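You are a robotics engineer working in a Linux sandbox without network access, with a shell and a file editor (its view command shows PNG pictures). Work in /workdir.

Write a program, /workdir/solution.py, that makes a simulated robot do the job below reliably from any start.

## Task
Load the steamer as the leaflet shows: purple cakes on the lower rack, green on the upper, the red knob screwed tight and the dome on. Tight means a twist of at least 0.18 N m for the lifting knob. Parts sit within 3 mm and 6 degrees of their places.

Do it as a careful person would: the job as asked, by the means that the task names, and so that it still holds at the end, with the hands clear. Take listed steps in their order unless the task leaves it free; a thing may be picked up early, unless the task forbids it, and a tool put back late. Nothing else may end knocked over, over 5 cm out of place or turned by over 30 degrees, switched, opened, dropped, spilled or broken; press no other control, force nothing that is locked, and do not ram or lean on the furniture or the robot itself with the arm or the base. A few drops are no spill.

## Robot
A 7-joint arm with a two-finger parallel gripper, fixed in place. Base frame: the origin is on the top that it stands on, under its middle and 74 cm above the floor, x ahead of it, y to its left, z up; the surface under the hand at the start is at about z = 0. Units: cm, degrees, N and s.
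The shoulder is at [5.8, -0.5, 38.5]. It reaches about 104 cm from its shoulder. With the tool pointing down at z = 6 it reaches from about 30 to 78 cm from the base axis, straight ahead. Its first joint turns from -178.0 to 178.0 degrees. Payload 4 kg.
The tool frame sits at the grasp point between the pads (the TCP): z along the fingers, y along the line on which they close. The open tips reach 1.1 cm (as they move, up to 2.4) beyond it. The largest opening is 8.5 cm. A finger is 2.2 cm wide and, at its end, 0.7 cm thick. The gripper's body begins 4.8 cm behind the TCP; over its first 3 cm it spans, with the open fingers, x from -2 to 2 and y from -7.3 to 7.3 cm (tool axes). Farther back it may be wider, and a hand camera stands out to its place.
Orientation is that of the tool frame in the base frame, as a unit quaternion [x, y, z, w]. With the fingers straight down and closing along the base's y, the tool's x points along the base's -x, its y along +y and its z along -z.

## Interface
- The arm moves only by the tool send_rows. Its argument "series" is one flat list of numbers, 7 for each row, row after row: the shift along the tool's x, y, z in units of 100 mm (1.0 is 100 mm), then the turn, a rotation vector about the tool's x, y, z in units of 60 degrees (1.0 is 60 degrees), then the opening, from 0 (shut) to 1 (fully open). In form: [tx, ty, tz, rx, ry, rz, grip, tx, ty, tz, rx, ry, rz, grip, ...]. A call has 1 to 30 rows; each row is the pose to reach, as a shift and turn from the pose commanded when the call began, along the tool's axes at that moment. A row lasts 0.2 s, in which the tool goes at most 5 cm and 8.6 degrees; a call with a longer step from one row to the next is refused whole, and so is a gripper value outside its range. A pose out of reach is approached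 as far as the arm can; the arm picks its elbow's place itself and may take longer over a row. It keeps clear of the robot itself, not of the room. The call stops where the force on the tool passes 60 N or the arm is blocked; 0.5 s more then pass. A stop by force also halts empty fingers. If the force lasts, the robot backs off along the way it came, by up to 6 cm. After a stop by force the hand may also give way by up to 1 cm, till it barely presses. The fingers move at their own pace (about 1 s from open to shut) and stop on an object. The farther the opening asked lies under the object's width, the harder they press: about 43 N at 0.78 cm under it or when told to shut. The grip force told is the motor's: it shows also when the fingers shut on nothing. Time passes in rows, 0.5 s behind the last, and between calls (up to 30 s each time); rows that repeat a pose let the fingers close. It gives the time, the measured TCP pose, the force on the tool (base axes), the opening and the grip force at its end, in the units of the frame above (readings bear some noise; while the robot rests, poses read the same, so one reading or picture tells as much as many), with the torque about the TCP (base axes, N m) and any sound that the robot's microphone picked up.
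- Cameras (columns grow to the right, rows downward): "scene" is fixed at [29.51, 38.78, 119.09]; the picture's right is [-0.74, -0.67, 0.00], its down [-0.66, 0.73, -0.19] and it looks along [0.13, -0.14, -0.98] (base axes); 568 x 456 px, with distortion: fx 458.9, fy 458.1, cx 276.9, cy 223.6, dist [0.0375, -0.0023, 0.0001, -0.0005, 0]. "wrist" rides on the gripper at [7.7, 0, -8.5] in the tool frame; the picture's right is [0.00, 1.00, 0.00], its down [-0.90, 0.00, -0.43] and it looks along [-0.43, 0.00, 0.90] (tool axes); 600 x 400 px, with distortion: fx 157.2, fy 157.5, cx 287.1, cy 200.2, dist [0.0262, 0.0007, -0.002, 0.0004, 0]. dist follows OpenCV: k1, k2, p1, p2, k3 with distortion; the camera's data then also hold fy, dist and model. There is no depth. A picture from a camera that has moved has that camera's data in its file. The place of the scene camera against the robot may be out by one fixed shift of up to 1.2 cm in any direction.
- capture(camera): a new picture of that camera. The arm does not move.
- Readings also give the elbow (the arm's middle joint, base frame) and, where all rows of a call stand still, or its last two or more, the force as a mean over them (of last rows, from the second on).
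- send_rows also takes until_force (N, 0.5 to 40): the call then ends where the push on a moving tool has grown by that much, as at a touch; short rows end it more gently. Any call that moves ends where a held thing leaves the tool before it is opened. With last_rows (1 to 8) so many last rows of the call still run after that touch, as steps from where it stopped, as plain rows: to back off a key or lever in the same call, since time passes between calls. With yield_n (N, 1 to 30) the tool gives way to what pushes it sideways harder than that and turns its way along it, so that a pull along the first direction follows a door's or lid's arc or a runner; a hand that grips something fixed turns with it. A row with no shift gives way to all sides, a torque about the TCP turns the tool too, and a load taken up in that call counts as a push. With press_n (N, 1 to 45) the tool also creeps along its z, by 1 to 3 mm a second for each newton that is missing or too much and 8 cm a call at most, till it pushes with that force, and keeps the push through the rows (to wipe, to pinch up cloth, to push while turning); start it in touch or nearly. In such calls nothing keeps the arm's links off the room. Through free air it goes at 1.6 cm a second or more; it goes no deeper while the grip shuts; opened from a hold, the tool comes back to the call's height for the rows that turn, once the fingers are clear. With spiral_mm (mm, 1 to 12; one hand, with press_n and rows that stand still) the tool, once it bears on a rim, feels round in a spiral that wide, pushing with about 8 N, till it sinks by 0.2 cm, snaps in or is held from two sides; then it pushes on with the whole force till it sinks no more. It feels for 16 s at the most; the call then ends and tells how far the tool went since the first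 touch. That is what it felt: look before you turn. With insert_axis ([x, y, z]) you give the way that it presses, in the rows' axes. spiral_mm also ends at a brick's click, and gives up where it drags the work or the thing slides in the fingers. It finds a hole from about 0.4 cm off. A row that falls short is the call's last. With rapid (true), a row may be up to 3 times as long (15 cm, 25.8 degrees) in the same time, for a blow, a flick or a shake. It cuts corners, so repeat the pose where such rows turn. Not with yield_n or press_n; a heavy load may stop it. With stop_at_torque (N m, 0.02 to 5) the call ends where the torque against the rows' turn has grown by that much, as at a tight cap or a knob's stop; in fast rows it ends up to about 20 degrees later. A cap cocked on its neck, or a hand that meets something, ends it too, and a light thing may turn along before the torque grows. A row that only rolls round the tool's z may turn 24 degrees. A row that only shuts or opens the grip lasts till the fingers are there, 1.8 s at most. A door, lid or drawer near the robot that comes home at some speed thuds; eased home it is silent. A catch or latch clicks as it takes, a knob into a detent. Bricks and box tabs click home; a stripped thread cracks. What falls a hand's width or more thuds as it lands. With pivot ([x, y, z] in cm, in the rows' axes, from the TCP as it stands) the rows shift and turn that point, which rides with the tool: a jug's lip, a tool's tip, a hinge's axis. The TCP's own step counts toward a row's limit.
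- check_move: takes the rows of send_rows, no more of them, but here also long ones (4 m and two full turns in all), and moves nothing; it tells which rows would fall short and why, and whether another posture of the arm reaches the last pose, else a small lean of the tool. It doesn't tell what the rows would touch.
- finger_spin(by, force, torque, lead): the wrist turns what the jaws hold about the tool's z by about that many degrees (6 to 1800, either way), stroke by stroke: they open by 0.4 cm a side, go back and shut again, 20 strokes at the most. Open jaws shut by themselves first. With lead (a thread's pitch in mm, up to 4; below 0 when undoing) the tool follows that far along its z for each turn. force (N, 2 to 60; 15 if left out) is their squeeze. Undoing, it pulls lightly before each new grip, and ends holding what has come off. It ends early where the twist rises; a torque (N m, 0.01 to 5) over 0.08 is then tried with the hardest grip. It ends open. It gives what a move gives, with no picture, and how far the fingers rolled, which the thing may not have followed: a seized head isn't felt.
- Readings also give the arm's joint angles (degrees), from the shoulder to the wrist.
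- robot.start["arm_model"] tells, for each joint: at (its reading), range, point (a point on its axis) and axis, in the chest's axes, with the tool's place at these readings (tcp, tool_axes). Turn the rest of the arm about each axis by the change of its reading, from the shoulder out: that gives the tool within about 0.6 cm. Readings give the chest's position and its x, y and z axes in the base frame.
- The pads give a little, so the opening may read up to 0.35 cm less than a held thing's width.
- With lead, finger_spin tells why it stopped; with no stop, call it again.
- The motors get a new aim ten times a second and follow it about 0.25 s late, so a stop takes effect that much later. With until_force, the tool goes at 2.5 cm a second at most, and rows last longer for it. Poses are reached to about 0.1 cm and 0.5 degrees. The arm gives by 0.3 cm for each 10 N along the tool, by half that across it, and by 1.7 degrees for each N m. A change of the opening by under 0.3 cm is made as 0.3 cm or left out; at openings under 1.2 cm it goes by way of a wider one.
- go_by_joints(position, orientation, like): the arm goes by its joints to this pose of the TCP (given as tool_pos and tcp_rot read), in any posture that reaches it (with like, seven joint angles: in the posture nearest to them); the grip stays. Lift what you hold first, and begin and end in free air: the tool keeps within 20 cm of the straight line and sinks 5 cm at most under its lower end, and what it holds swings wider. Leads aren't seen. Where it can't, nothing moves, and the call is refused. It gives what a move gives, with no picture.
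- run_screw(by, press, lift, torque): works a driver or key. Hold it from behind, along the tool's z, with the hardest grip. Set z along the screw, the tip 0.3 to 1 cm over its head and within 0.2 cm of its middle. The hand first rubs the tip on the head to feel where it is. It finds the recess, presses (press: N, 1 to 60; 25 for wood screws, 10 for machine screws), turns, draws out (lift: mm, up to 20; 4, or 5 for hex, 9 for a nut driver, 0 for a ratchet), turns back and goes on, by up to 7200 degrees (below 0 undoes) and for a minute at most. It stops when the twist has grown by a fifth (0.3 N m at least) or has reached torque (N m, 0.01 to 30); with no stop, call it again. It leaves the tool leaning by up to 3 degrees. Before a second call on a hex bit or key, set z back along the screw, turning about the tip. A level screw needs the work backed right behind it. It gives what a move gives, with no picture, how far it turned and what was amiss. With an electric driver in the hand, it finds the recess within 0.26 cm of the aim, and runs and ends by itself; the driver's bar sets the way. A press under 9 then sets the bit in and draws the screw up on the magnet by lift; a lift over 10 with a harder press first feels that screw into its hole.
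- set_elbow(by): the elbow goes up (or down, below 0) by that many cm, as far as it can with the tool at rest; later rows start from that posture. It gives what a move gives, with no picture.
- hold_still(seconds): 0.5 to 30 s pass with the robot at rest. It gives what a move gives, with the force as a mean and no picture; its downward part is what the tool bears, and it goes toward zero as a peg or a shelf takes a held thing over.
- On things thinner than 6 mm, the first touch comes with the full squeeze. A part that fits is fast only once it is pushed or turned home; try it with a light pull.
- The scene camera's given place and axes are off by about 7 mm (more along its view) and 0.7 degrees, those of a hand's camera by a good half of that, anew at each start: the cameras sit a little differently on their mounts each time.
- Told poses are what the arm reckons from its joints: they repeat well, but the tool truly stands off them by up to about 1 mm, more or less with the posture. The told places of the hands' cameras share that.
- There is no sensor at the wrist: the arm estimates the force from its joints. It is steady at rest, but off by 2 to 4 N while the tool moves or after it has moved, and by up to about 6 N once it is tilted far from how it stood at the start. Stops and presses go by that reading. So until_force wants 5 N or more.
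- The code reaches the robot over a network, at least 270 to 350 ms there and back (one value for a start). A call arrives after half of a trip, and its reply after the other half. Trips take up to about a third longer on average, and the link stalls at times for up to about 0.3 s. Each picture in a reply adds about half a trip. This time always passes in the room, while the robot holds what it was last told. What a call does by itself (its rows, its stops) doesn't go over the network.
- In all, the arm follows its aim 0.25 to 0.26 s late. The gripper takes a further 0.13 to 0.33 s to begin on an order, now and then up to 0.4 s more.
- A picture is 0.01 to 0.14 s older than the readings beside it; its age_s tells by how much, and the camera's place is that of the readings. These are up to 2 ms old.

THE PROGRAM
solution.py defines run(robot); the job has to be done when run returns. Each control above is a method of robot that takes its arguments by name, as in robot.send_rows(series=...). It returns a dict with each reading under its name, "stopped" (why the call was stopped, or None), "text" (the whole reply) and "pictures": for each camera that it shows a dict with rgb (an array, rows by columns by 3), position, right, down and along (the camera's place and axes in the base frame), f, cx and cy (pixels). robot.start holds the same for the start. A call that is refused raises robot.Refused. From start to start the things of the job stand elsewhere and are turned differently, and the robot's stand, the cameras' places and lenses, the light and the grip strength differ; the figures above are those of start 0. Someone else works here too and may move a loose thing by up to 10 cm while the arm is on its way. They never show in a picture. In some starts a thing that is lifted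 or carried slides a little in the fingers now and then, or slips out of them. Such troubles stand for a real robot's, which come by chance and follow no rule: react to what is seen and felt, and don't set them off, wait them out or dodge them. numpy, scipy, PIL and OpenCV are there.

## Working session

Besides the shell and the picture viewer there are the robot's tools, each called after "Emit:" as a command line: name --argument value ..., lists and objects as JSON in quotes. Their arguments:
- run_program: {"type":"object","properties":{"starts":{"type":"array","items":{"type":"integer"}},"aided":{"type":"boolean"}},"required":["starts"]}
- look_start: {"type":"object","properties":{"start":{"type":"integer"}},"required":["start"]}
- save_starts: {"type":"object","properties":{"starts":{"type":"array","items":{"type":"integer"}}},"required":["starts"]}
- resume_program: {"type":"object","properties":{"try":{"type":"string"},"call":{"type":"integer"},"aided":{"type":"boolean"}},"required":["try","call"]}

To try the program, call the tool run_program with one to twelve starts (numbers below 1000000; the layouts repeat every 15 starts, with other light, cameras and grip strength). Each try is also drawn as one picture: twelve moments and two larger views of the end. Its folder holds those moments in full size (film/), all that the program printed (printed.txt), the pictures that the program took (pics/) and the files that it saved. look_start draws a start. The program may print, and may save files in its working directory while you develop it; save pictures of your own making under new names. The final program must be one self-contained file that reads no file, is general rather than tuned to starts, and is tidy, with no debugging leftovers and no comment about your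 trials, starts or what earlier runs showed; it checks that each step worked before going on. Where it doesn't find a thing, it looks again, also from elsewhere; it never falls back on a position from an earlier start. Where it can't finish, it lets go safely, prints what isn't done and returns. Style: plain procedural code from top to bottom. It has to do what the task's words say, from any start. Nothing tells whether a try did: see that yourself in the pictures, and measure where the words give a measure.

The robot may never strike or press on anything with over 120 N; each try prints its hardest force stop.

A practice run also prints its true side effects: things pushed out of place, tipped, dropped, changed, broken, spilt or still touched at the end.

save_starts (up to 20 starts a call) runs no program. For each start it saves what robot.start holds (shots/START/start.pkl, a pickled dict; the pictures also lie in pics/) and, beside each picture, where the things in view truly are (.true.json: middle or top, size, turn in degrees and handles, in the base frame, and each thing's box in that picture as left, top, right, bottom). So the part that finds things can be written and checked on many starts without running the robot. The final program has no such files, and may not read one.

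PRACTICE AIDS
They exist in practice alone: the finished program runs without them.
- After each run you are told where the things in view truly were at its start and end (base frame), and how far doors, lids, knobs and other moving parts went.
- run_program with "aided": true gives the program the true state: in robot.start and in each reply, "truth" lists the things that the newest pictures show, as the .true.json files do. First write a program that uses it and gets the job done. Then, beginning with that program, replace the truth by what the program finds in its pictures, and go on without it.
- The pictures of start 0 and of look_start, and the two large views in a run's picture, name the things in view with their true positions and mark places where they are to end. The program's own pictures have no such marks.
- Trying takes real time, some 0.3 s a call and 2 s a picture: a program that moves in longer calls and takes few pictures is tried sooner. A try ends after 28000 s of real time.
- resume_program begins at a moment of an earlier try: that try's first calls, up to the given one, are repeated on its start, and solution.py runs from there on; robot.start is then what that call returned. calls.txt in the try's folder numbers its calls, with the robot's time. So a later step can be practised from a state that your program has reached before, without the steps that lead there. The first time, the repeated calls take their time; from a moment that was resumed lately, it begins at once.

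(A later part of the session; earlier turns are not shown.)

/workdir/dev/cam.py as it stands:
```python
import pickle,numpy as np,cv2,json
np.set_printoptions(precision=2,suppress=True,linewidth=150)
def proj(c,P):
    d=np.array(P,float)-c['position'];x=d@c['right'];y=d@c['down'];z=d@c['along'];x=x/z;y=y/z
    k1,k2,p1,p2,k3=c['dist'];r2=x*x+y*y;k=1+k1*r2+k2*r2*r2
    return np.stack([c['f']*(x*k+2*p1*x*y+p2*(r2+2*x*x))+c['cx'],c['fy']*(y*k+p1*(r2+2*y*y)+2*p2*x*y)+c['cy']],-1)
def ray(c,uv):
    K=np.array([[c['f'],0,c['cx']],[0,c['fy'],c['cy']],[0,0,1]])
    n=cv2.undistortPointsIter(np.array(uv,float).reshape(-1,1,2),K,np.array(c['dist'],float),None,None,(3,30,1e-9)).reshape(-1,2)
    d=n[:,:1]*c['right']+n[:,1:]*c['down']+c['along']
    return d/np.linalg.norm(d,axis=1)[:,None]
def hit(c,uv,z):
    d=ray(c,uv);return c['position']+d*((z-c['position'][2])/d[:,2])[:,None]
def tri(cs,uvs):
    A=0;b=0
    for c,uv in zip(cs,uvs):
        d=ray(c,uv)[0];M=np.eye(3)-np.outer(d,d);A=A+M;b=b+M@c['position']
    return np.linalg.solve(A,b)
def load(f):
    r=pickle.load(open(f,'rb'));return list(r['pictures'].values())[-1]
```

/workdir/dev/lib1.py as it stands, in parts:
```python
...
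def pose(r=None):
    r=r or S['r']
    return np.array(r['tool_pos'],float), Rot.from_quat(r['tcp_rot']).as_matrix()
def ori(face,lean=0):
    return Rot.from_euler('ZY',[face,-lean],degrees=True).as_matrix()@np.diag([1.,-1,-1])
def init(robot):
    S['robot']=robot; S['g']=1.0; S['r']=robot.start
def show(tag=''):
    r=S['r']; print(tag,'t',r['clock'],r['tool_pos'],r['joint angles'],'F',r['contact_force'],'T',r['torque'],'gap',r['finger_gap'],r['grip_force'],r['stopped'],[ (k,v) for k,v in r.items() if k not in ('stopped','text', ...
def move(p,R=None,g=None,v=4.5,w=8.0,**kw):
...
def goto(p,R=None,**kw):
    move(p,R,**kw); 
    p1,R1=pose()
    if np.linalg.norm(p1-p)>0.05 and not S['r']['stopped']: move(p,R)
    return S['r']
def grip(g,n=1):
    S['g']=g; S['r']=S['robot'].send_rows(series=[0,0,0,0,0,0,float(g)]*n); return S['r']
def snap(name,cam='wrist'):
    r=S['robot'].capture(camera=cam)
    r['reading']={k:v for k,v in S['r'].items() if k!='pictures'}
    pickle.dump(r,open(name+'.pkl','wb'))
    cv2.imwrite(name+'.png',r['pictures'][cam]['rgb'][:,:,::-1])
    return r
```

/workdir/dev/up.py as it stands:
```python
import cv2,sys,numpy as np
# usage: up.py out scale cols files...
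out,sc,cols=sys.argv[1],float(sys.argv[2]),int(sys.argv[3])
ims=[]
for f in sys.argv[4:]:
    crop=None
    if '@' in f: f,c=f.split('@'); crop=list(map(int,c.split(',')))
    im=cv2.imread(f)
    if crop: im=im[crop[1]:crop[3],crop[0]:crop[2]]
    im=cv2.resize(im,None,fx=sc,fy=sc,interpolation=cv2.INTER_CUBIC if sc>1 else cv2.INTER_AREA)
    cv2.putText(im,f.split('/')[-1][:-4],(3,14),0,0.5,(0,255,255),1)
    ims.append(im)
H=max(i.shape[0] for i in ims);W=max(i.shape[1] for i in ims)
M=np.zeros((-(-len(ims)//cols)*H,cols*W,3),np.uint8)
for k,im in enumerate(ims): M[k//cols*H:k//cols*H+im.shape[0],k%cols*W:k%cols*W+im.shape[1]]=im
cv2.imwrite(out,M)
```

Emit:
run_program --starts '[10]'

```text
start 10: the program ran to its end; ended at 130 s after 92 calls; force stops 0; side effects: none; picture: runs/005_start10/film.png
truly, at the start (base frame, cm): spacer tube middle [47.6, -17.9, 1.6], turned 54.0 degrees; steaming rack middle [60.3, -12.9, 1.2], turned 177.0 degrees; purple cake cup middle [19.6, -23.2, 1.9], turned 164.0 degrees; purple cake cup middle [28.3, -20.6, 1.9], turned -27.0 degrees; purple cake cup middle [80.0, -27.6, 1.9], turned -175.0 degrees; purple cake cup middle [36.2, -14.7, 1.9], turned -85.0 degrees; purple cake cup middle [20.8, -34.5, 1.9], turned 35.0 degrees; spacer tube middle [78.9, -15.5, 1.6], turned -90.0 degrees; steaming rack middle [66.8, -41.4, 1.2], turned 175.0 degrees; green cake cup middle [74.9, -2.8, 1.9], turned -38.0 degrees; green cake cup middle [81.9, -37.1, 1.9], turned 128.0 degrees; green cake cup middle [11.9, -25.5, 1.9], turned -89.0 degrees; green cake cup middle [3.0, -23.4, 1.9], turned -142.0 degrees; green cake cup middle [84.7, -14.5, 1.9], turned 167.0 degrees; glass dome middle [12.5,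 -53.8, 7.6], turned -129.0 degrees; lifting knob middle [4.1, -31.3, 1.2], turned 8.0 degrees
truly, at the end (base frame, cm): spacer tube middle [47.6, -17.9, 1.6], turned 54.0 degrees; steaming rack middle [60.3, -12.9, 1.2], turned 177.0 degrees; purple cake cup middle [19.6, -23.2, 1.9], turned 164.0 degrees; purple cake cup middle [28.3, -20.6, 1.9], turned -27.0 degrees; purple cake cup middle [80.0, -27.6, 1.9], turned -175.0 degrees; purple cake cup middle [36.2, -14.7, 1.9], turned -85.0 degrees; purple cake cup middle [20.8, -34.5, 1.9], turned 35.0 degrees; spacer tube middle [78.9, -15.5, 1.6], turned -90.0 degrees; steaming rack middle [66.8, -41.4, 1.2], turned 175.0 degrees; green cake cup middle [74.9, -2.8, 1.9], turned -38.0 degrees; green cake cup middle [81.9, -37.1, 1.9], turned 128.0 degrees; green cake cup middle [11.9, -25.5, 1.9], turned -89.0 degrees; green cake cup middle [3.0, -23.4, 1.9], turned -142.0 degrees; green cake cup middle [84.7, -14.5, 1.9], turned 167.0 degrees; glass dome middle [12.5, -53.8, 7.6], turned -129.0 degrees; lifting knob middle [4.1, -31.3, 1.2], turned 8.0 degrees
82, 9.94] [-10.0, 58.1, -8.3, 74.8, 25.3, 56.8, 49.6] F [-0.3, 1.0, -1.1] T [-0.2, -0.11, 0.14] gap 8.51 0.0 None []
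(0, 0, 28) t 89.2 [60.39, -12.89, 28.03] [-15.3, 39.8, -3.2, 72.5, 2.0, 67.9, 12.4] F [-1.6, -0.7, 1.8] T [0.16, -0.24, -0.13] gap 8.51 0.1 None []
('touch', 1) t 98.4 [52.04, -2.01, 1.11] [-3.2, 56.8, -0.8, 102.7, 2.1, 20.6, 0.6] F [-1.5, 0.8, 1.5] T [-0.17, -0.12, 0.13] gap 8.51 0.4 stopped in row 18: the force on the tool changed by as much as was asked; the commanded pose now lies on the row's line, as far along as the tool got [('stopped in row 18', "the force on the tool changed by as much as was asked; the commanded pose now lies on the row's line, as far along as the tool got")]
('touch', 0.68) t 106.5 [51.97, -2.01, 1.96] [-3.5, 55.6, -1.1, 103.6, 2.3, 20.6, 1.0] F [-0.8, 1.3, 2.5] T [-0.1, -0.1, 0.19] gap 5.8 0.3 stopped in row 13: the force on the tool changed by as much as was asked; the commanded pose now lies on the row's line, as far along as the tool got [('stopped in row 13', "the force on the tool changed by as much as was asked; the commanded pose now lies on the row's line, as far along as the tool got")]
('touch', 0.55) t 114.4 [52.02, -2.0, 2.16] [-3.2, 55.4, -0.9, 103.1, 2.1, 21.7, 0.6] F [-0.4, 0.0, 4.0] T [-0.04, -0.12, 0.18] gap 4.72 0.3 stopped in row 12: the force on the tool changed by as much as was asked; the commanded pose now lies on the row's line, as far along as the tool got [('stopped in row 12', "the force on the tool changed by as much as was asked; the commanded pose now lies on the row's line, as far along as the tool got")]
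('touch', 0.26) t 122.1 [52.0, -1.97, 2.43] [-3.2, 55.1, -1.0, 103.2, 2.3, 21.9, 0.9] F [-1.5, 1.7, 2.0] T [-0.24, -0.11, 0.28] gap 2.2 0.1 stopped in row 11: the force on the tool changed by as much as was asked; the commanded pose now lies on the row's line, as far along as the tool got [('stopped in row 11', "the force on the tool changed by as much as was asked; the commanded pose now lies on the row's line, as far along as the tool got")]
('touch', 0) t 128.6 [51.96, -2.0, 2.41] [-3.2, 55.1, -0.8, 103.3, 2.0, 21.8, 0.6] F [-2.0, 0.8, 0.7] T [-0.14, -0.3, 0.21] gap 0.0 17.2 stopped in row 11: the force on the tool changed by as much as was asked; the commanded pose now lies on the row's line, as far along as the tool got [('stopped in row 11', "the force on the tool changed by as much as was asked; the commanded pose now lies on the row's line, as far along as the tool got")]
```

```bash
cd /workdir; R=runs/005_start10; cut -c1-170 $R/printed.txt | head -24; python3 dev/up.py dev/a.png 1.5 4 $(for i in 0 1 2 3 4 5 6 _g26; do echo $R/hand$i.png@150,0,450,330; done)
```

```text
 t 0.0 [52.85, -12.55, 30.23] [15.8, 35.5, 51.1, 88.9, -28.7, 69.5, -139.8] F [0.0, 0.0, 0.0] T [0.0, 0.0, 0.0] gap 8.51 0.1 None []
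 t 1.7 [70.0, -7.07, 23.95] [9.8, 58.4, 44.8, 52.0, -37.1, 81.3, -155.8] F [-1.6, 1.2, 0.9] T [-0.31, -0.18, 0.1] gap 8.51 0.1 None []
200 t 3.1 [69.98, -7.0, 24.04] [8.5, 57.2, 40.7, 52.5, -34.1, 79.8, -136.7] F [0.2, -0.6, 0.5] T [0.15, -0.1, 0.03] gap 8.51 0.1 None []
245 t 5.7 [69.98, -7.02, 24.0] [5.4, 56.0, 31.7, 51.8, -26.4, 78.2, -95.2] F [-1.3, 0.4, 1.4] T [0.06, -0.01, 0.1] gap 8.51 0.1 None []
290 t 9.2 [70.01, -6.98, 23.91] [2.4, 54.5, 22.6, 52.4, -18.6, 75.7, -54.4] F [-1.4, -0.1, 0.1] T [-0.09, -0.25, 0.19] gap 8.51 0.0 None []
0.68 t 11.4 [69.99, -6.97, 23.91] [2.4, 54.5, 22.6, 52.4, -18.6, 75.7, -54.4] F [-1.3, -0.2, 0.2] T [-0.09, -0.22, 0.18] gap 5.83 0.0 None [('mean force', [-1.34, -0.14, 
0.55 t 14.2 [69.99, -6.96, 23.91] [2.4, 54.5, 22.6, 52.4, -18.6, 75.7, -54.4] F [-1.3, -0.1, 0.1] T [-0.08, -0.23, 0.19] gap 4.72 0.1 None [('mean force', [-1.31, -0.14, 
0.26 t 16.8 [69.99, -6.96, 23.91] [2.4, 54.5, 22.6, 52.4, -18.6, 75.7, -54.4] F [-1.3, -0.1, 0.1] T [-0.11, -0.24, 0.16] gap 2.2 0.0 None [('mean force', [-1.26, -0.13, 0
0 t 19.4 [69.99, -6.97, 23.91] [2.4, 54.5, 22.6, 52.4, -18.6, 75.7, -54.4] F [-1.3, -0.2, 0.1] T [-0.09, -0.25, 0.18] gap 0.0 16.6 None [('mean force', [-1.26, -0.11, 0.0
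335 t 25.7 [69.97, -6.94, 24.0] [-1.0, 53.8, 14.2, 52.4, -12.2, 74.7, -12.0] F [-1.4, -0.3, 2.9] T [0.03, -0.22, 0.06] gap 8.51 0.1 None []
380 t 29.3 [69.95, -6.9, 24.04] [-4.7, 53.8, 4.4, 51.6, -4.0, 74.7, 28.6] F [-1.4, -0.6, 1.9] T [0.08, -0.32, 0.01] gap 8.51 0.0 None []
425 t 32.8 [70.02, -7.05, 23.98] [-8.4, 54.3, -5.1, 50.9, 4.2, 74.9, 69.1] F [-0.9, 0.9, 0.6] T [-0.19, -0.17, 0.07] gap 8.51 0.0 None []
470 t 35.4 [70.0, -6.96, 24.0] [-11.5, 55.0, -14.5, 50.8, 12.6, 75.4, 110.1] F [-0.7, 0.5, -1.0] T [-0.18, 0.06, 0.07] gap 8.51 0.1 None []
(0, 0, 5) t 43.4 [60.25, -12.87, 4.93] [-10.2, 58.7, 6.2, 82.4, -8.8, 39.3, 19.9] F [-0.1, 0.8, 1.1] T [-0.05, 0.02, 0.11] gap 8.51 0.2 None []
(0, 0, 14) t 46.4 [60.27, -12.93, 14.0] [-9.5, 49.8, 7.2, 81.4, -7.2, 49.4, 19.1] F [-1.1, 0.6, 0.4] T [-0.03, -0.13, 0.14] gap 8.51 0.1 None []
(-120, 0, 14) t 52.8 [60.29, -12.98, 13.92] [6.5, 54.1, 37.5, 82.6, -36.8, 55.6, -79.2] F [-0.5, 0.1, 0.6] T [-0.03, 0.1, -0.04] gap 8.51 0.0 None []
(-120, 0, 5) t 60.2 [60.38, -12.88, 5.03] [5.0, 62.6, 33.9, 82.8, -41.9, 47.6, -76.4] F [-1.6, -0.1, -0.2] T [-0.16, -0.17, 0.14] gap 8.51 0.0 None []
(0, 25, 8) t 65.7 [60.28, -12.86, 8.01] [-24.6, 50.8, -10.6, 109.3, -4.4, -3.2, 24.2] F [-1.0, 1.0, 2.8] T [-0.14, 0.05, -0.09] gap 8.51 0.0 None []
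(120, 0, 5) t 72.5 [60.33, -12.91, 5.04] [-29.2, 63.3, -29.4, 81.2, 37.6, 45.6, 106.5] F [-1.7, 0.4, 1.3] T [-0.17, -0.14, 0.1] gap 8.51 0.0 None []
(120, 0, 14) t 79.9 [60.28, -12.84, 14.07] [-30.7, 54.8, -32.8, 80.4, 33.0, 54.6, 109.6] F [-0.2, 0.3, 1.6] T [-0.05, -0.16, 0.19] gap 8.51 0.1 None []
(60, -15, 10) t 85.1 [60.29, -12.82, 9.94] [-10.0, 58.1, -8.3, 74.8, 25.3, 56.8, 49.6] F [-0.3, 1.0, -1.1] T [-0.2, -0.11, 0.14] gap 8.51 0.0 None []
(0, 0, 28) t 89.2 [60.39, -12.89, 28.03] [-15.3, 39.8, -3.2, 72.5, 2.0, 67.9, 12.4] F [-1.6, -0.7, 1.8] T [0.16, -0.24, -0.13] gap 8.51 0.1 None []
('touch', 1) t 98.4 [52.04, -2.01, 1.11] [-3.2, 56.8, -0.8, 102.7, 2.1, 20.6, 0.6] F [-1.5, 0.8, 1.5] T [-0.17, -0.12, 0.13] gap 8.51 0.4 stopped in row 18: the force on 
('touch', 0.68) t 106.5 [51.97, -2.01, 1.96] [-3.5, 55.6, -1.1, 103.6, 2.3, 20.6, 1.0] F [-0.8, 1.3, 2.5] T [-0.1, -0.1, 0.19] gap 5.8 0.3 stopped in row 13: the force on
```

View /workdir/dev/a.png

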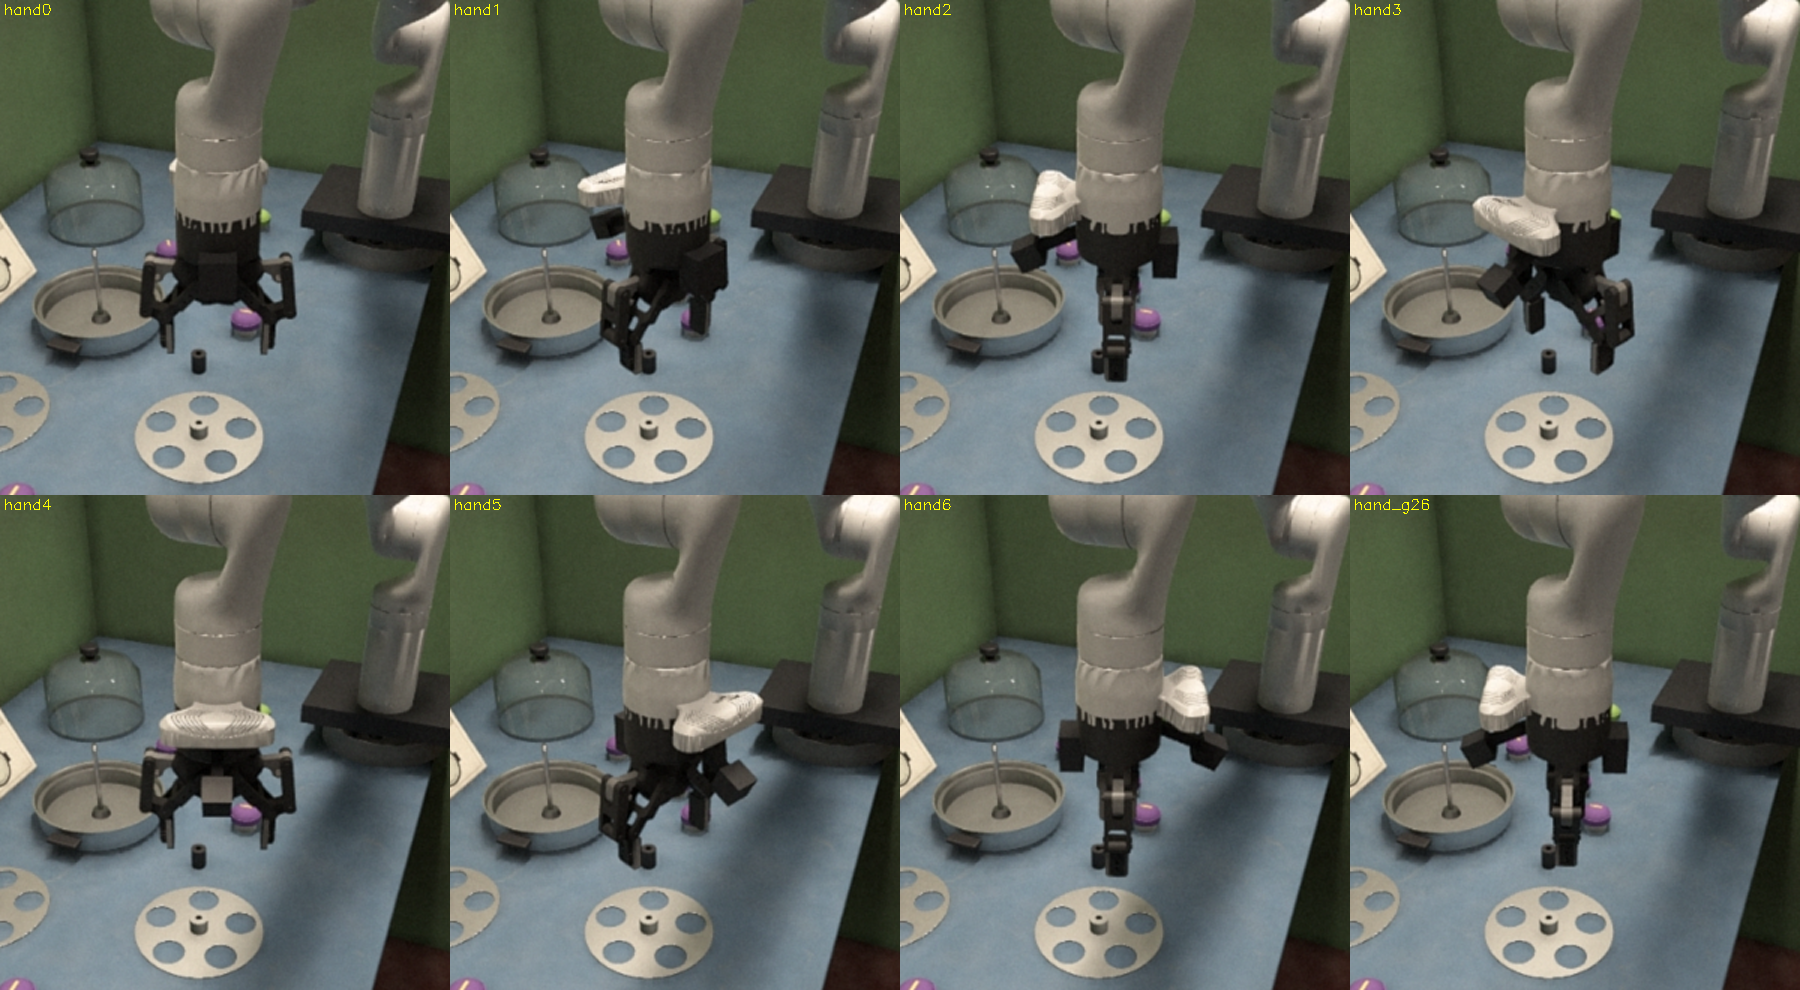

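```bash
cd /workdir; cat > dev/hand.py <<'E'
import sys;sys.path.insert(0,'dev')
from cam import *
from scipy.spatial.transform import Rotation as Rot
out=[]
for n,ax in [('hand2',0),('hand6',0),('hand_g26',0),('hand0',1),('hand4',1)]:
    r=pickle.load(open(f'runs/005_start10/{n}.pkl','rb'));c=r['pictures']['scene']
    p=np.array(r['reading']['tool_pos']);R=Rot.from_quat(r['reading']['tcp_rot']).as_matrix()
    Z,A=np.meshgrid(np.arange(-34,4,0.05),np.arange(-12,12,0.05)[::1],indexing='ij')
    uv=proj(c,p+A[...,None]*R[:,ax]+Z[...,None]*R[:,2]).astype(np.float32)
    im=cv2.remap(c['rgb'],uv[...,0],uv[...,1],cv2.INTER_CUBIC)[:,:,::-1]
    im=(255*(im/255.)**0.6).astype(np.uint8).copy()
    for a in range(-10,11,5): cv2.line(im,((a+12)*20,0),((a+12)*20,760),(0,255,255),1)
    for z in range(-30,1,5): cv2.line(im,(0,(z+34)*20),(480,(z+34)*20),(0,255,255),1);cv2.putText(im,str(z),(0,(z+34)*20-2),0,.5,(0,0,255))
    out.append(im)
cv2.imwrite('dev/a.png',np.hstack([out[0],out[1],out[3],out[4]]))
E
python3 dev/hand.py; R=runs/005_start10; python3 dev/up.py dev/b.png 1 3 $R/cal?.png $R/w_g68.png $R/w_g55.png $R/w_g26.png
```

```text
(no output)
```

View /workdir/dev/a.png

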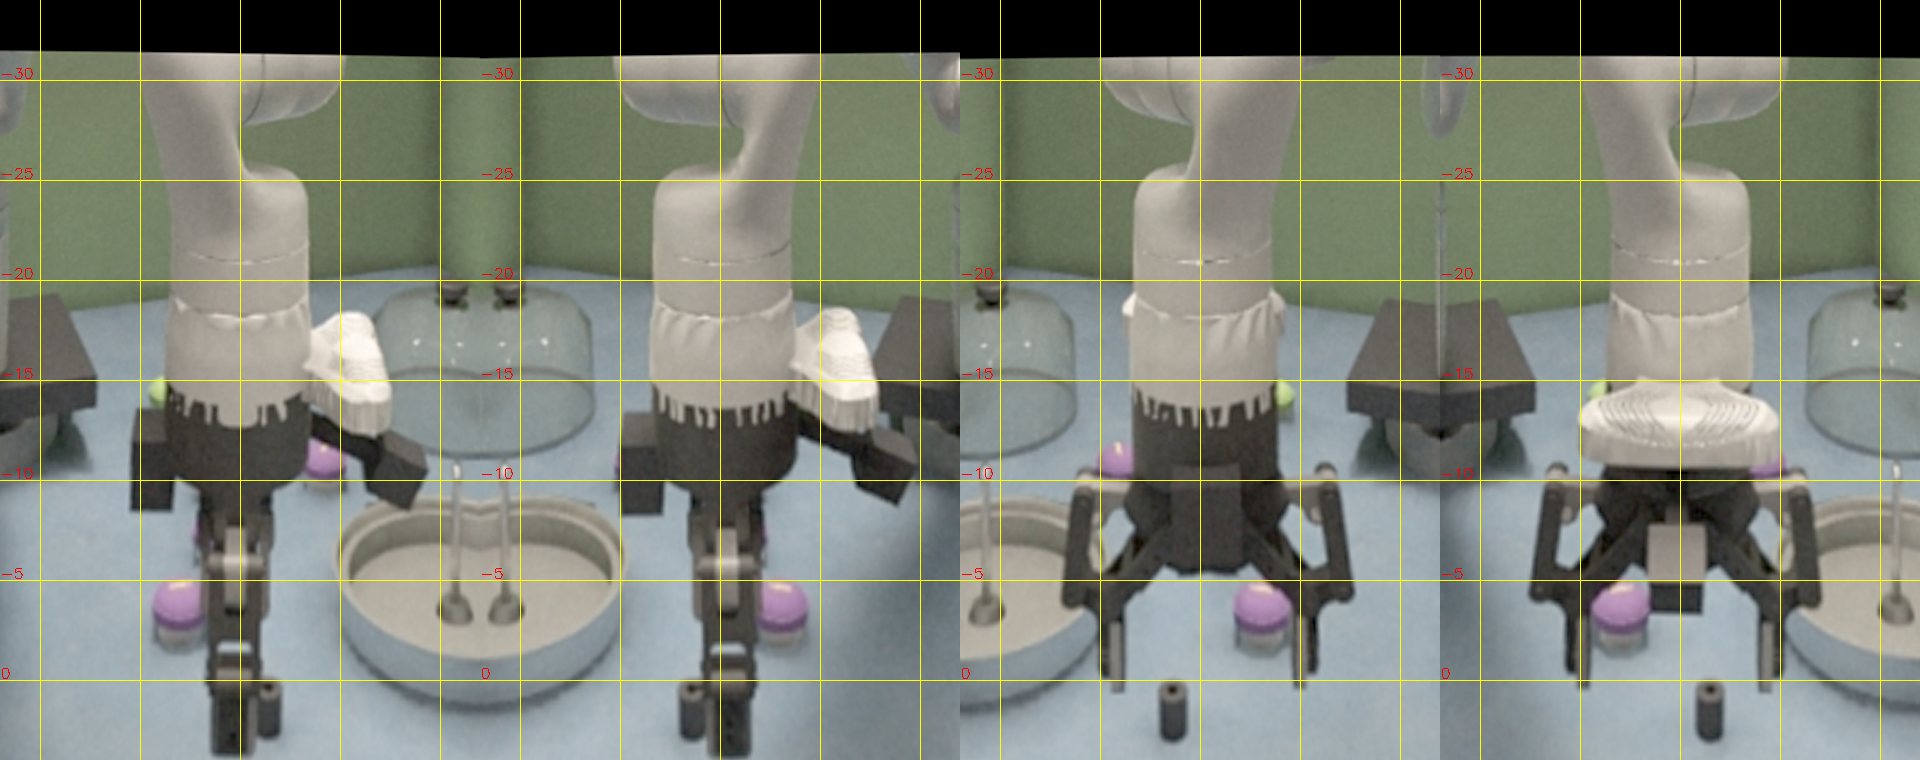

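View /workdir/dev/b.png

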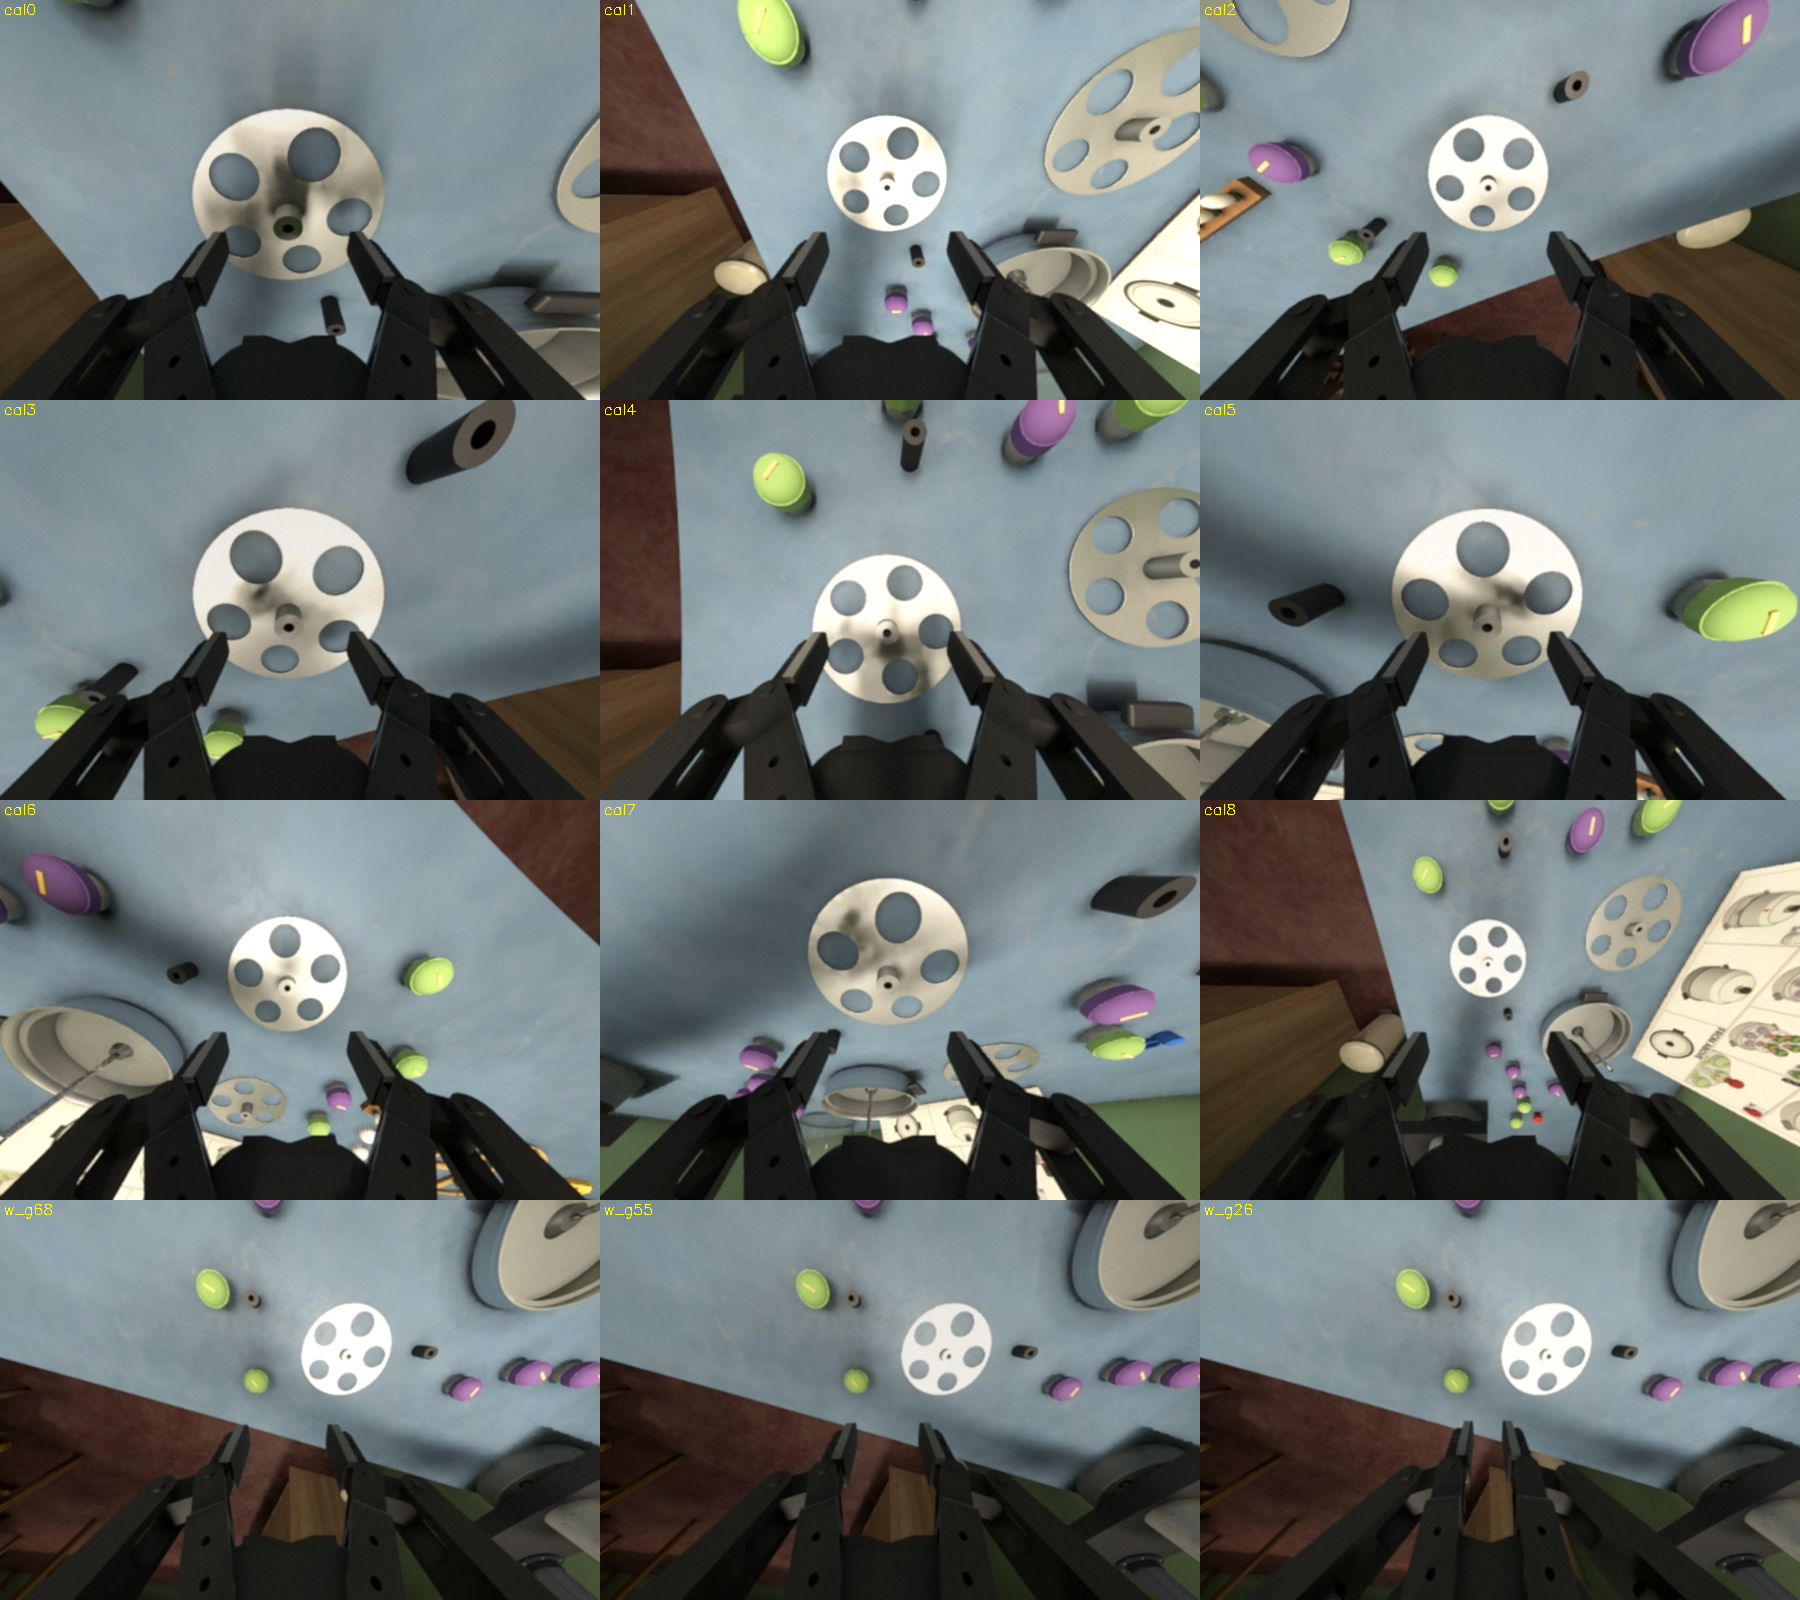

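```bash
cd /workdir; cat > dev/fit.py <<'E'
import pickle,numpy as np,cv2
from scipy.spatial.transform import Rotation as Rot
from scipy.optimize import least_squares
np.set_printoptions(precision=3,suppress=True,linewidth=150)
def view(f):
    r=pickle.load(open(f,'rb'));c=list(r['pictures'].values())[-1]
    v=dict(c);v['A0']=Rot.from_matrix(np.c_[c['right'],c['down'],c['along']]).as_matrix();v['p0']=np.array(c['position'])
    v['img']=cv2.GaussianBlur(c['rgb'].astype(np.float32),(0,0),0.6);v['reading']=r.get('reading');v['truth']=r.get('truth')
    return mount(v,np.zeros(6))
def mount(v,m):
    v['p']=v['p0']+v['A0']@m[:3];v['A']=v['A0']@Rot.from_rotvec(m[3:],degrees=True).as_matrix();return v
def proj(v,P):
    d=(P-v['p'])@v['A'];x=d[...,0]/d[...,2];y=d[...,1]/d[...,2]
    k1,k2,p1,p2,k3=v['dist'];r2=x*x+y*y;k=1+k1*r2+k2*r2*r2
    return np.stack([v['f']*(x*k+2*p1*x*y+p2*(r2+2*x*x))+v['cx'],v['fy']*(y*k+p1*(r2+2*y*y)+2*p2*x*y)+v['cy']],-1)
def ray(v,uv):
    K=np.array([[v['f'],0,v['cx']],[0,v['fy'],v['cy']],[0,0,1]])
    n=cv2.undistortPointsIter(np.array(uv,float).reshape(-1,1,2),K,np.array(v['dist'],float),None,None,(3,30,1e-9)).reshape(-1,2)
    d=np.c_[n,np.ones(len(n))]@v['A'].T
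    return d/np.linalg.norm(d,axis=1)[:,None]
def circle(c,r,n=60):
    a=np.arange(n)*2*np.pi/n;return np.array(c)+r*np.c_[np.cos(a),np.sin(a),0*a]
def edges(v,uv,nrm,reach):
    s=np.arange(-reach-1,reach+1.01,0.5)
    q=(uv[:,None]+s[None,:,None]*nrm[:,None]).astype(np.float32)
    pr=cv2.remap(v['img'],q[...,0],q[...,1],cv2.INTER_CUBIC,borderMode=cv2.BORDER_REPLICATE)
    g=np.linalg.norm(pr[:,2:]-pr[:,:-2],axis=2);s=s[1:-1]
    pk=(g[:,1:-1]>=g[:,:-2])&(g[:,1:-1]>g[:,2:])
    k=np.argmax(pk*g[:,1:-1]*np.exp(-.5*(s[1:-1]/reach)**2),1)+1;i=np.arange(len(k))
    a,b,c=g[i,k-1],g[i,k],g[i,k+1]
    off=s[k]+0.25*(a-c)/np.minimum(a-2*b+c,-1e-6)
    return off,np.where(pk[i,k-1],b,0)
def normals(v,C):
    uv=proj(v,C);t=np.roll(uv,-1,0)-np.roll(uv,1,0);t/=np.linalg.norm(t,axis=1)[:,None];n=np.c_[t[:,1],-t[:,0]]
    if ((uv-uv.mean(0))*n).sum()<0:n=-n
    return uv,n
def draw(v,Cs,sc=4,pad=20,col=(0,0,255)):
    U=[proj(v,C) for C in Cs];A=np.vstack(U)
    x0,y0=np.maximum(A.min(0)-pad,0).astype(int);x1,y1=(A.max(0)+pad).astype(int)
    im=cv2.resize(v['rgb'][y0:y1,x0:x1,::-1],None,fx=sc,fy=sc,interpolation=cv2.INTER_CUBIC)
    for u in A: cv2.circle(im,tuple(np.round(((u-[x0,y0]+.5)*sc-.5)*8).astype(int)),8,col,-1,cv2.LINE_AA,3)
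    return im
def sheet(ims,cols,f):
    H=max(i.shape[0] for i in ims);W=max(i.shape[1] for i in ims)
    M=np.zeros((-(-len(ims)//cols)*H,cols*W,3),np.uint8)
    for k,im in enumerate(ims): M[k//cols*H:k//cols*H+im.shape[0],k%cols*W:k%cols*W+im.shape[1]]=im
    cv2.imwrite(f,M)
def rack(x,y,yaw,R=8.3,P=5.5,r=2.0,z=0.15):
    return [circle([x,y,z],R,120)]+[circle([x+P*np.cos(a),y+P*np.sin(a),z],r,30) for a in np.radians(yaw+90+72*np.arange(5))]
E
cat > dev/c1.py <<'E'
import sys;sys.path.insert(0,'dev')
from fit import *
V=[view(f'runs/005_start10/cal{k}.pkl') for k in range(9)]
x=np.r_[np.zeros(6),60.3,-12.9,177,8.3,5.5,2.0,0]
for reach in (8,6,4,3,2,2):
    obs=[]
    for v in V:
        mount(v,x[:6]);o=[]
        for j,C in enumerate(rack(*x[6:12])):
            uv,n=normals(v,C);off,w=edges(v,uv,n,reach)
            o.append((uv+off[:,None]*n,n*(1 if j==0 else -1),(w>8)*((uv[:,1]<228)|(abs(uv[:,0]-287)<55))))
        obs.append([np.concatenate(a) for a in zip(*o)])
    def res(x,split=False):
        C=np.vstack(rack(*x[6:12]))
        r=[(((proj(mount(v,x[:6]),C)-q)*n).sum(1)+x[12])*w for v,(q,n,w) in zip(V,obs)]
        return r if split else np.concatenate(r)
    x=least_squares(res,x,loss='cauchy',f_scale=reach/5).x
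    print(x,[round(np.median(abs(r[r!=0])),2) for r in res(x,1)])
# per view pose
for v,(q,n,w) in zip(V,obs):
    def rs(y):
        C=np.vstack(rack(y[0],y[1],y[2],*x[9:12],z=y[3]))
        return (((proj(mount(v,x[:6]),C)-q)*n).sum(1)+y[4])*w
    s=least_squares(rs,np.r_[x[6:9],.15,0],loss='cauchy',f_scale=.4);print(s.x,np.median(abs(s.fun[s.fun!=0])))
sheet([draw(v,rack(*x[6:12]),3,8) for v in V[:6]],3,'dev/a.png')
E
python3 dev/c1.py
```

```text
[ -0.131  -0.088   0.766   0.045   0.427  -0.447  60.266 -12.884 177.526   8.407   5.627   2.022   0.118] [np.float64(0.32), np.float64(0.18), np.float64(0.14), np.float64(0.3), np.float64(0.41), np.float64(0.33), np.float64(0.21), np.float64(0.26), np.float64(0.12)]
[ -0.125  -0.082   0.784   0.075   0.405  -0.373  60.265 -12.885 177.45    8.397   5.619   2.052   0.244] [np.float64(0.18), np.float64(0.16), np.float64(0.15), np.float64(0.17), np.float64(0.4), np.float64(0.24), np.float64(0.19), np.float64(0.24), np.float64(0.11)]
[ -0.12   -0.079   0.795   0.088   0.387  -0.345  60.265 -12.886 177.417   8.391   5.615   2.052   0.263] [np.float64(0.17), np.float64(0.15), np.float64(0.15), np.float64(0.18), np.float64(0.42), np.float64(0.22), np.float64(0.18), np.float64(0.21), np.float64(0.11)]
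[ -0.113  -0.08    0.802   0.087   0.361  -0.288  60.265 -12.886 177.353   8.387   5.613   2.052   0.267] [np.float64(0.17), np.float64(0.16), np.float64(0.15), np.float64(0.17), np.float64(0.44), np.float64(0.21), np.float64(0.17), np.float64(0.2), np.float64(0.1)]
[ -0.102  -0.079   0.816   0.095   0.322  -0.204  60.264 -12.887 177.258   8.38    5.608   2.049   0.267] [np.float64(0.17), np.float64(0.15), np.float64(0.14), np.float64(0.16), np.float64(0.49), np.float64(0.2), np.float64(0.16), np.float64(0.19), np.float64(0.1)]
[ -0.1    -0.077   0.813   0.098   0.314  -0.188  60.264 -12.887 177.243   8.38    5.609   2.05    0.27 ] [np.float64(0.17), np.float64(0.15), np.float64(0.13), np.float64(0.16), np.float64(0.47), np.float64(0.19), np.float64(0.17), np.float64(0.19), np.float64(0.1)]
[ 60.27  -12.867 177.228   0.174   0.239] 0.11075642039884412
[ 60.259 -12.899 177.221   0.148   0.372] 0.10540414847668325
[ 60.244 -12.903 177.199   0.139   0.269] 0.08081300594896124
[ 60.24  -12.888 177.261   0.164   0.273] 0.11436401574555499
[ 60.331 -12.824 177.266   0.195   0.226] 0.09018428346301724
[ 60.285 -12.887 177.306   0.168   0.259] 0.11139714062872083
[ 60.29  -12.917 177.244   0.121   0.245] 0.09566464959037538
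[ 60.236 -12.885 177.211   0.134   0.165] 0.09774759520052262
[ 60.243 -12.88  177.22    0.073   0.293] 0.0898262319470924
```

View /workdir/dev/a.png

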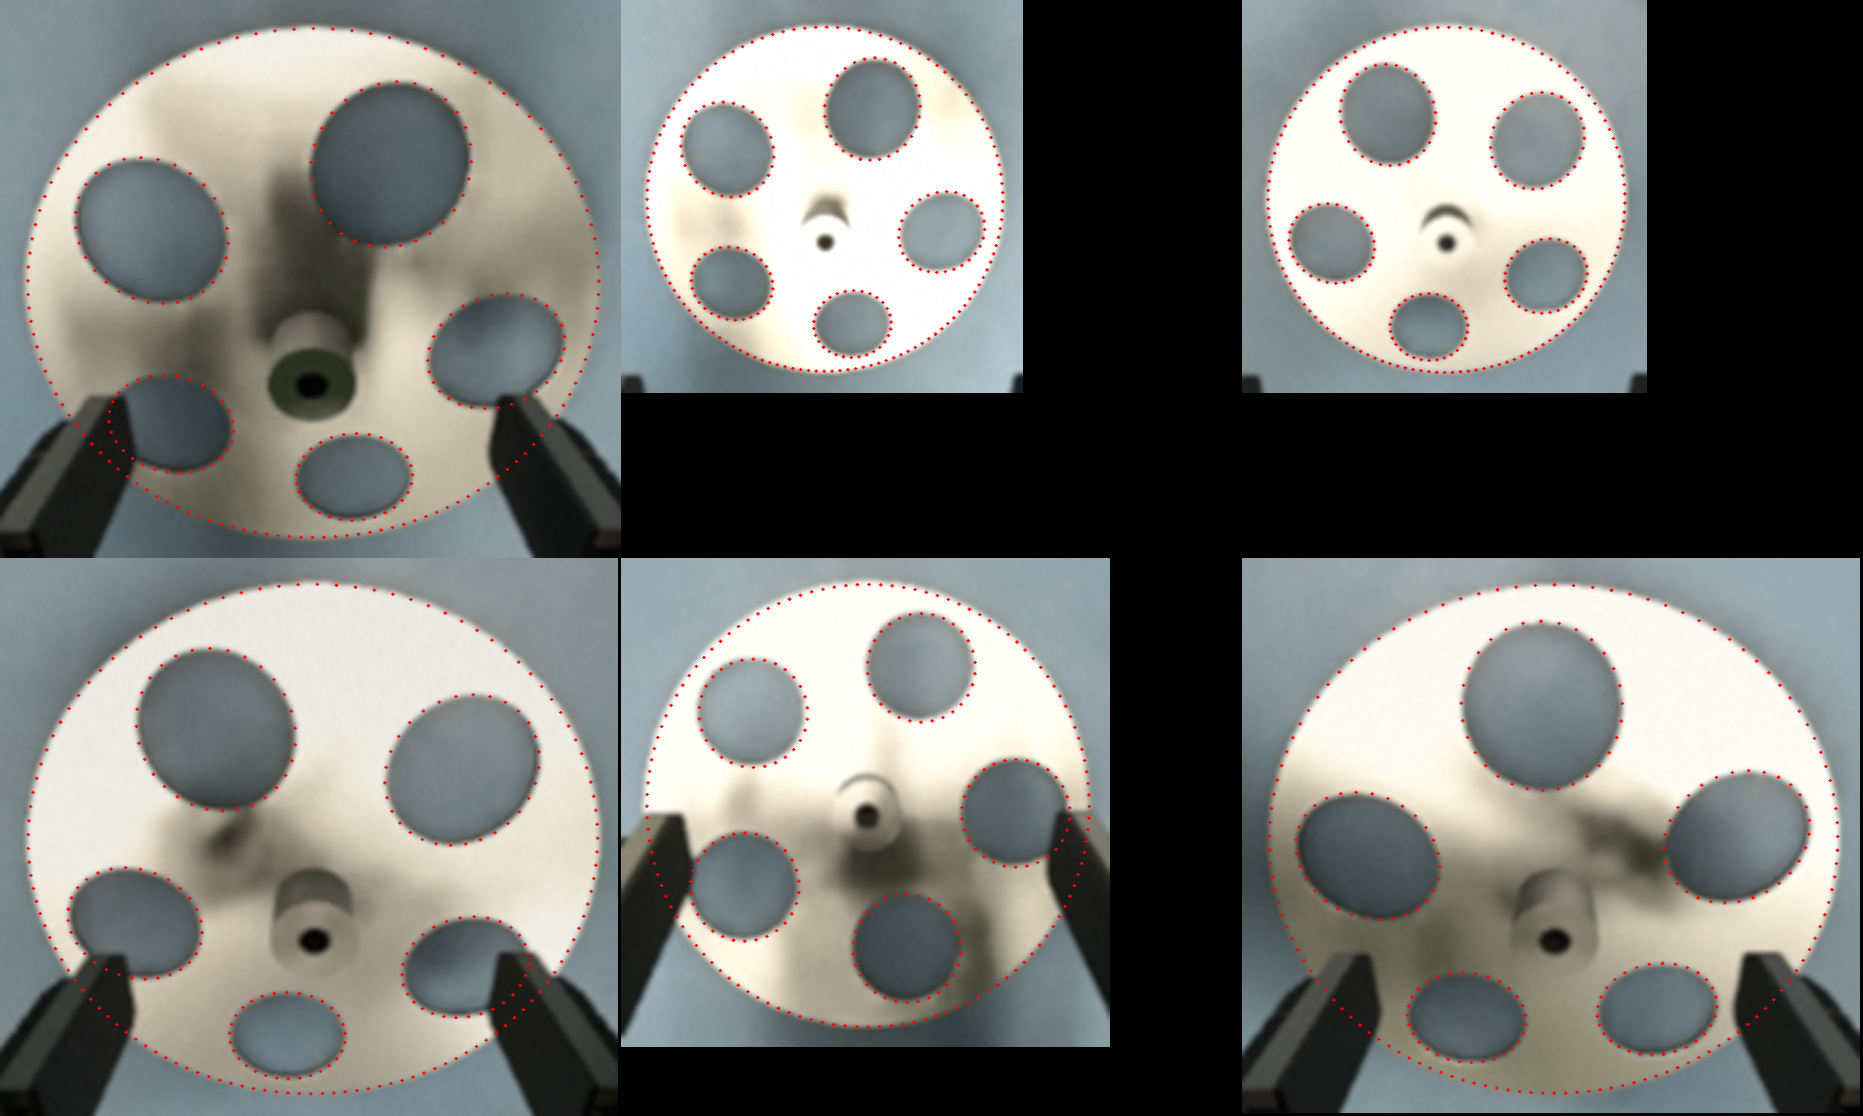

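```bash
cd /workdir; cat dev/lib1.py > solution.py; cat >> solution.py <<'E'
def at(c,z): return np.array([c[0],c[1],z],float)
def hv(a): return np.array([np.cos(np.radians(a)),np.sin(np.radians(a)),0])
def run(robot):
    init(robot); show()
    c=(60.5,30.6)
    move(at(c,30),ori(150)); k=0
    for f,lean,z,dx in [(150,0,7,0),(150,0,16,8),(30,0,7,0),(30,0,16,-8),(-90,0,16,6),(-90,0,7,0),(0,15,8,0),(30,0,28,0)]:
        goto(at(c,z)+dx*hv(f+90),ori(f,lean)); show((f,lean,z)); snap('cal%d'%k);k+=1
    c=(52.3,7.1);k=0
    for f,lean,z,dx in [(120,0,18,0),(0,0,18,0),(-120,0,18,0),(0,25,20,0),(90,-45,18,-5),(90,-45,10.5,5)]:
        if lean<0: move(at(c,24)+dx*hv(f),ori(f,lean))
        goto(at(c,z)+dx*hv(f),ori(f,lean)); show((f,lean,z)); snap('pan%d'%k);k+=1
    move(at(c,26)+5*hv(90))
    c=(44.5,-20.6);k=0
    move(at(c,28),ori(60))
    for f,lean,z,dx in [(60,0,20,0),(-30,0,20,0),(-120,0,20,0),(0,0,30,0),(80,-45,20,-2),(80,-45,14,11)]:
        if lean<0: move(at(c,26)+dx*hv(f),ori(f,lean))
        goto(at(c,z)+dx*hv(f),ori(f,lean)); show((f,lean,z)); snap('dome%d'%k);k+=1
    move(at(c,28)+11*hv(80)); 
    c=(38.4,37.6);k=0
    move(at(c,26),ori(45))
    def views(name,c,z0):
        k=0
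        for f,lean,z,dx in [(45,0,z0,0),(135,0,z0,0),(45,40,z0,0),(135,-45,5.8,-2),(135,-55,6.5,-6)]:
            if lean<0: move(at(c,12)+dx*hv(f),ori(f,lean))
            goto(at(c,z)+dx*hv(f),ori(f,lean)); show((f,lean,z)); snap(name+'%d'%k);k+=1
        move(at(c,14)+dx*hv(f)); move(at(c,14),ori(45))
    views('cup',c,6)
    goto(at(c,3.75),ori(45),g=0.7)
    for w in (5.0,4.6,4.3,4.0):
        grip(w/8.5); show(('grip',w))
    snap('cuph0'); move(at(c,10)); show('lifted'); snap('cuph1')
    grip(0); show('hard'); snap('cuph2')
    move(at(c,3.8)); grip(.75); move(at(c,12),g=1); snap('cuph3')
    c=(39.5,17.8); d=(48,48)
    move(at(c,12),ori(100),g=.55); goto(at(c,3.3)); grip(2.9/8.5); show('knob'); snap('knobh0'); move(at(c,12)); snap('knobh1')
    move(at(d,12),ori(45)); goto(at(d,3.35)); grip(.55); move(at(d,10),g=1)
    views('knob',d,5)
    c=(44.9,20.1); d=(58,45)
    move(at(c,12),ori(30),g=.45); goto(at(c,4.2)); grip(1.9/8.5); show('spacer'); snap('spach0'); move(at(c,12)); snap('spach1')
    move(at(d,12),ori(45)); goto(at(d,4.25)); grip(.55); move(at(d,10),g=1)
    views('spac',d,5)
E
```

```text
(no output)
```

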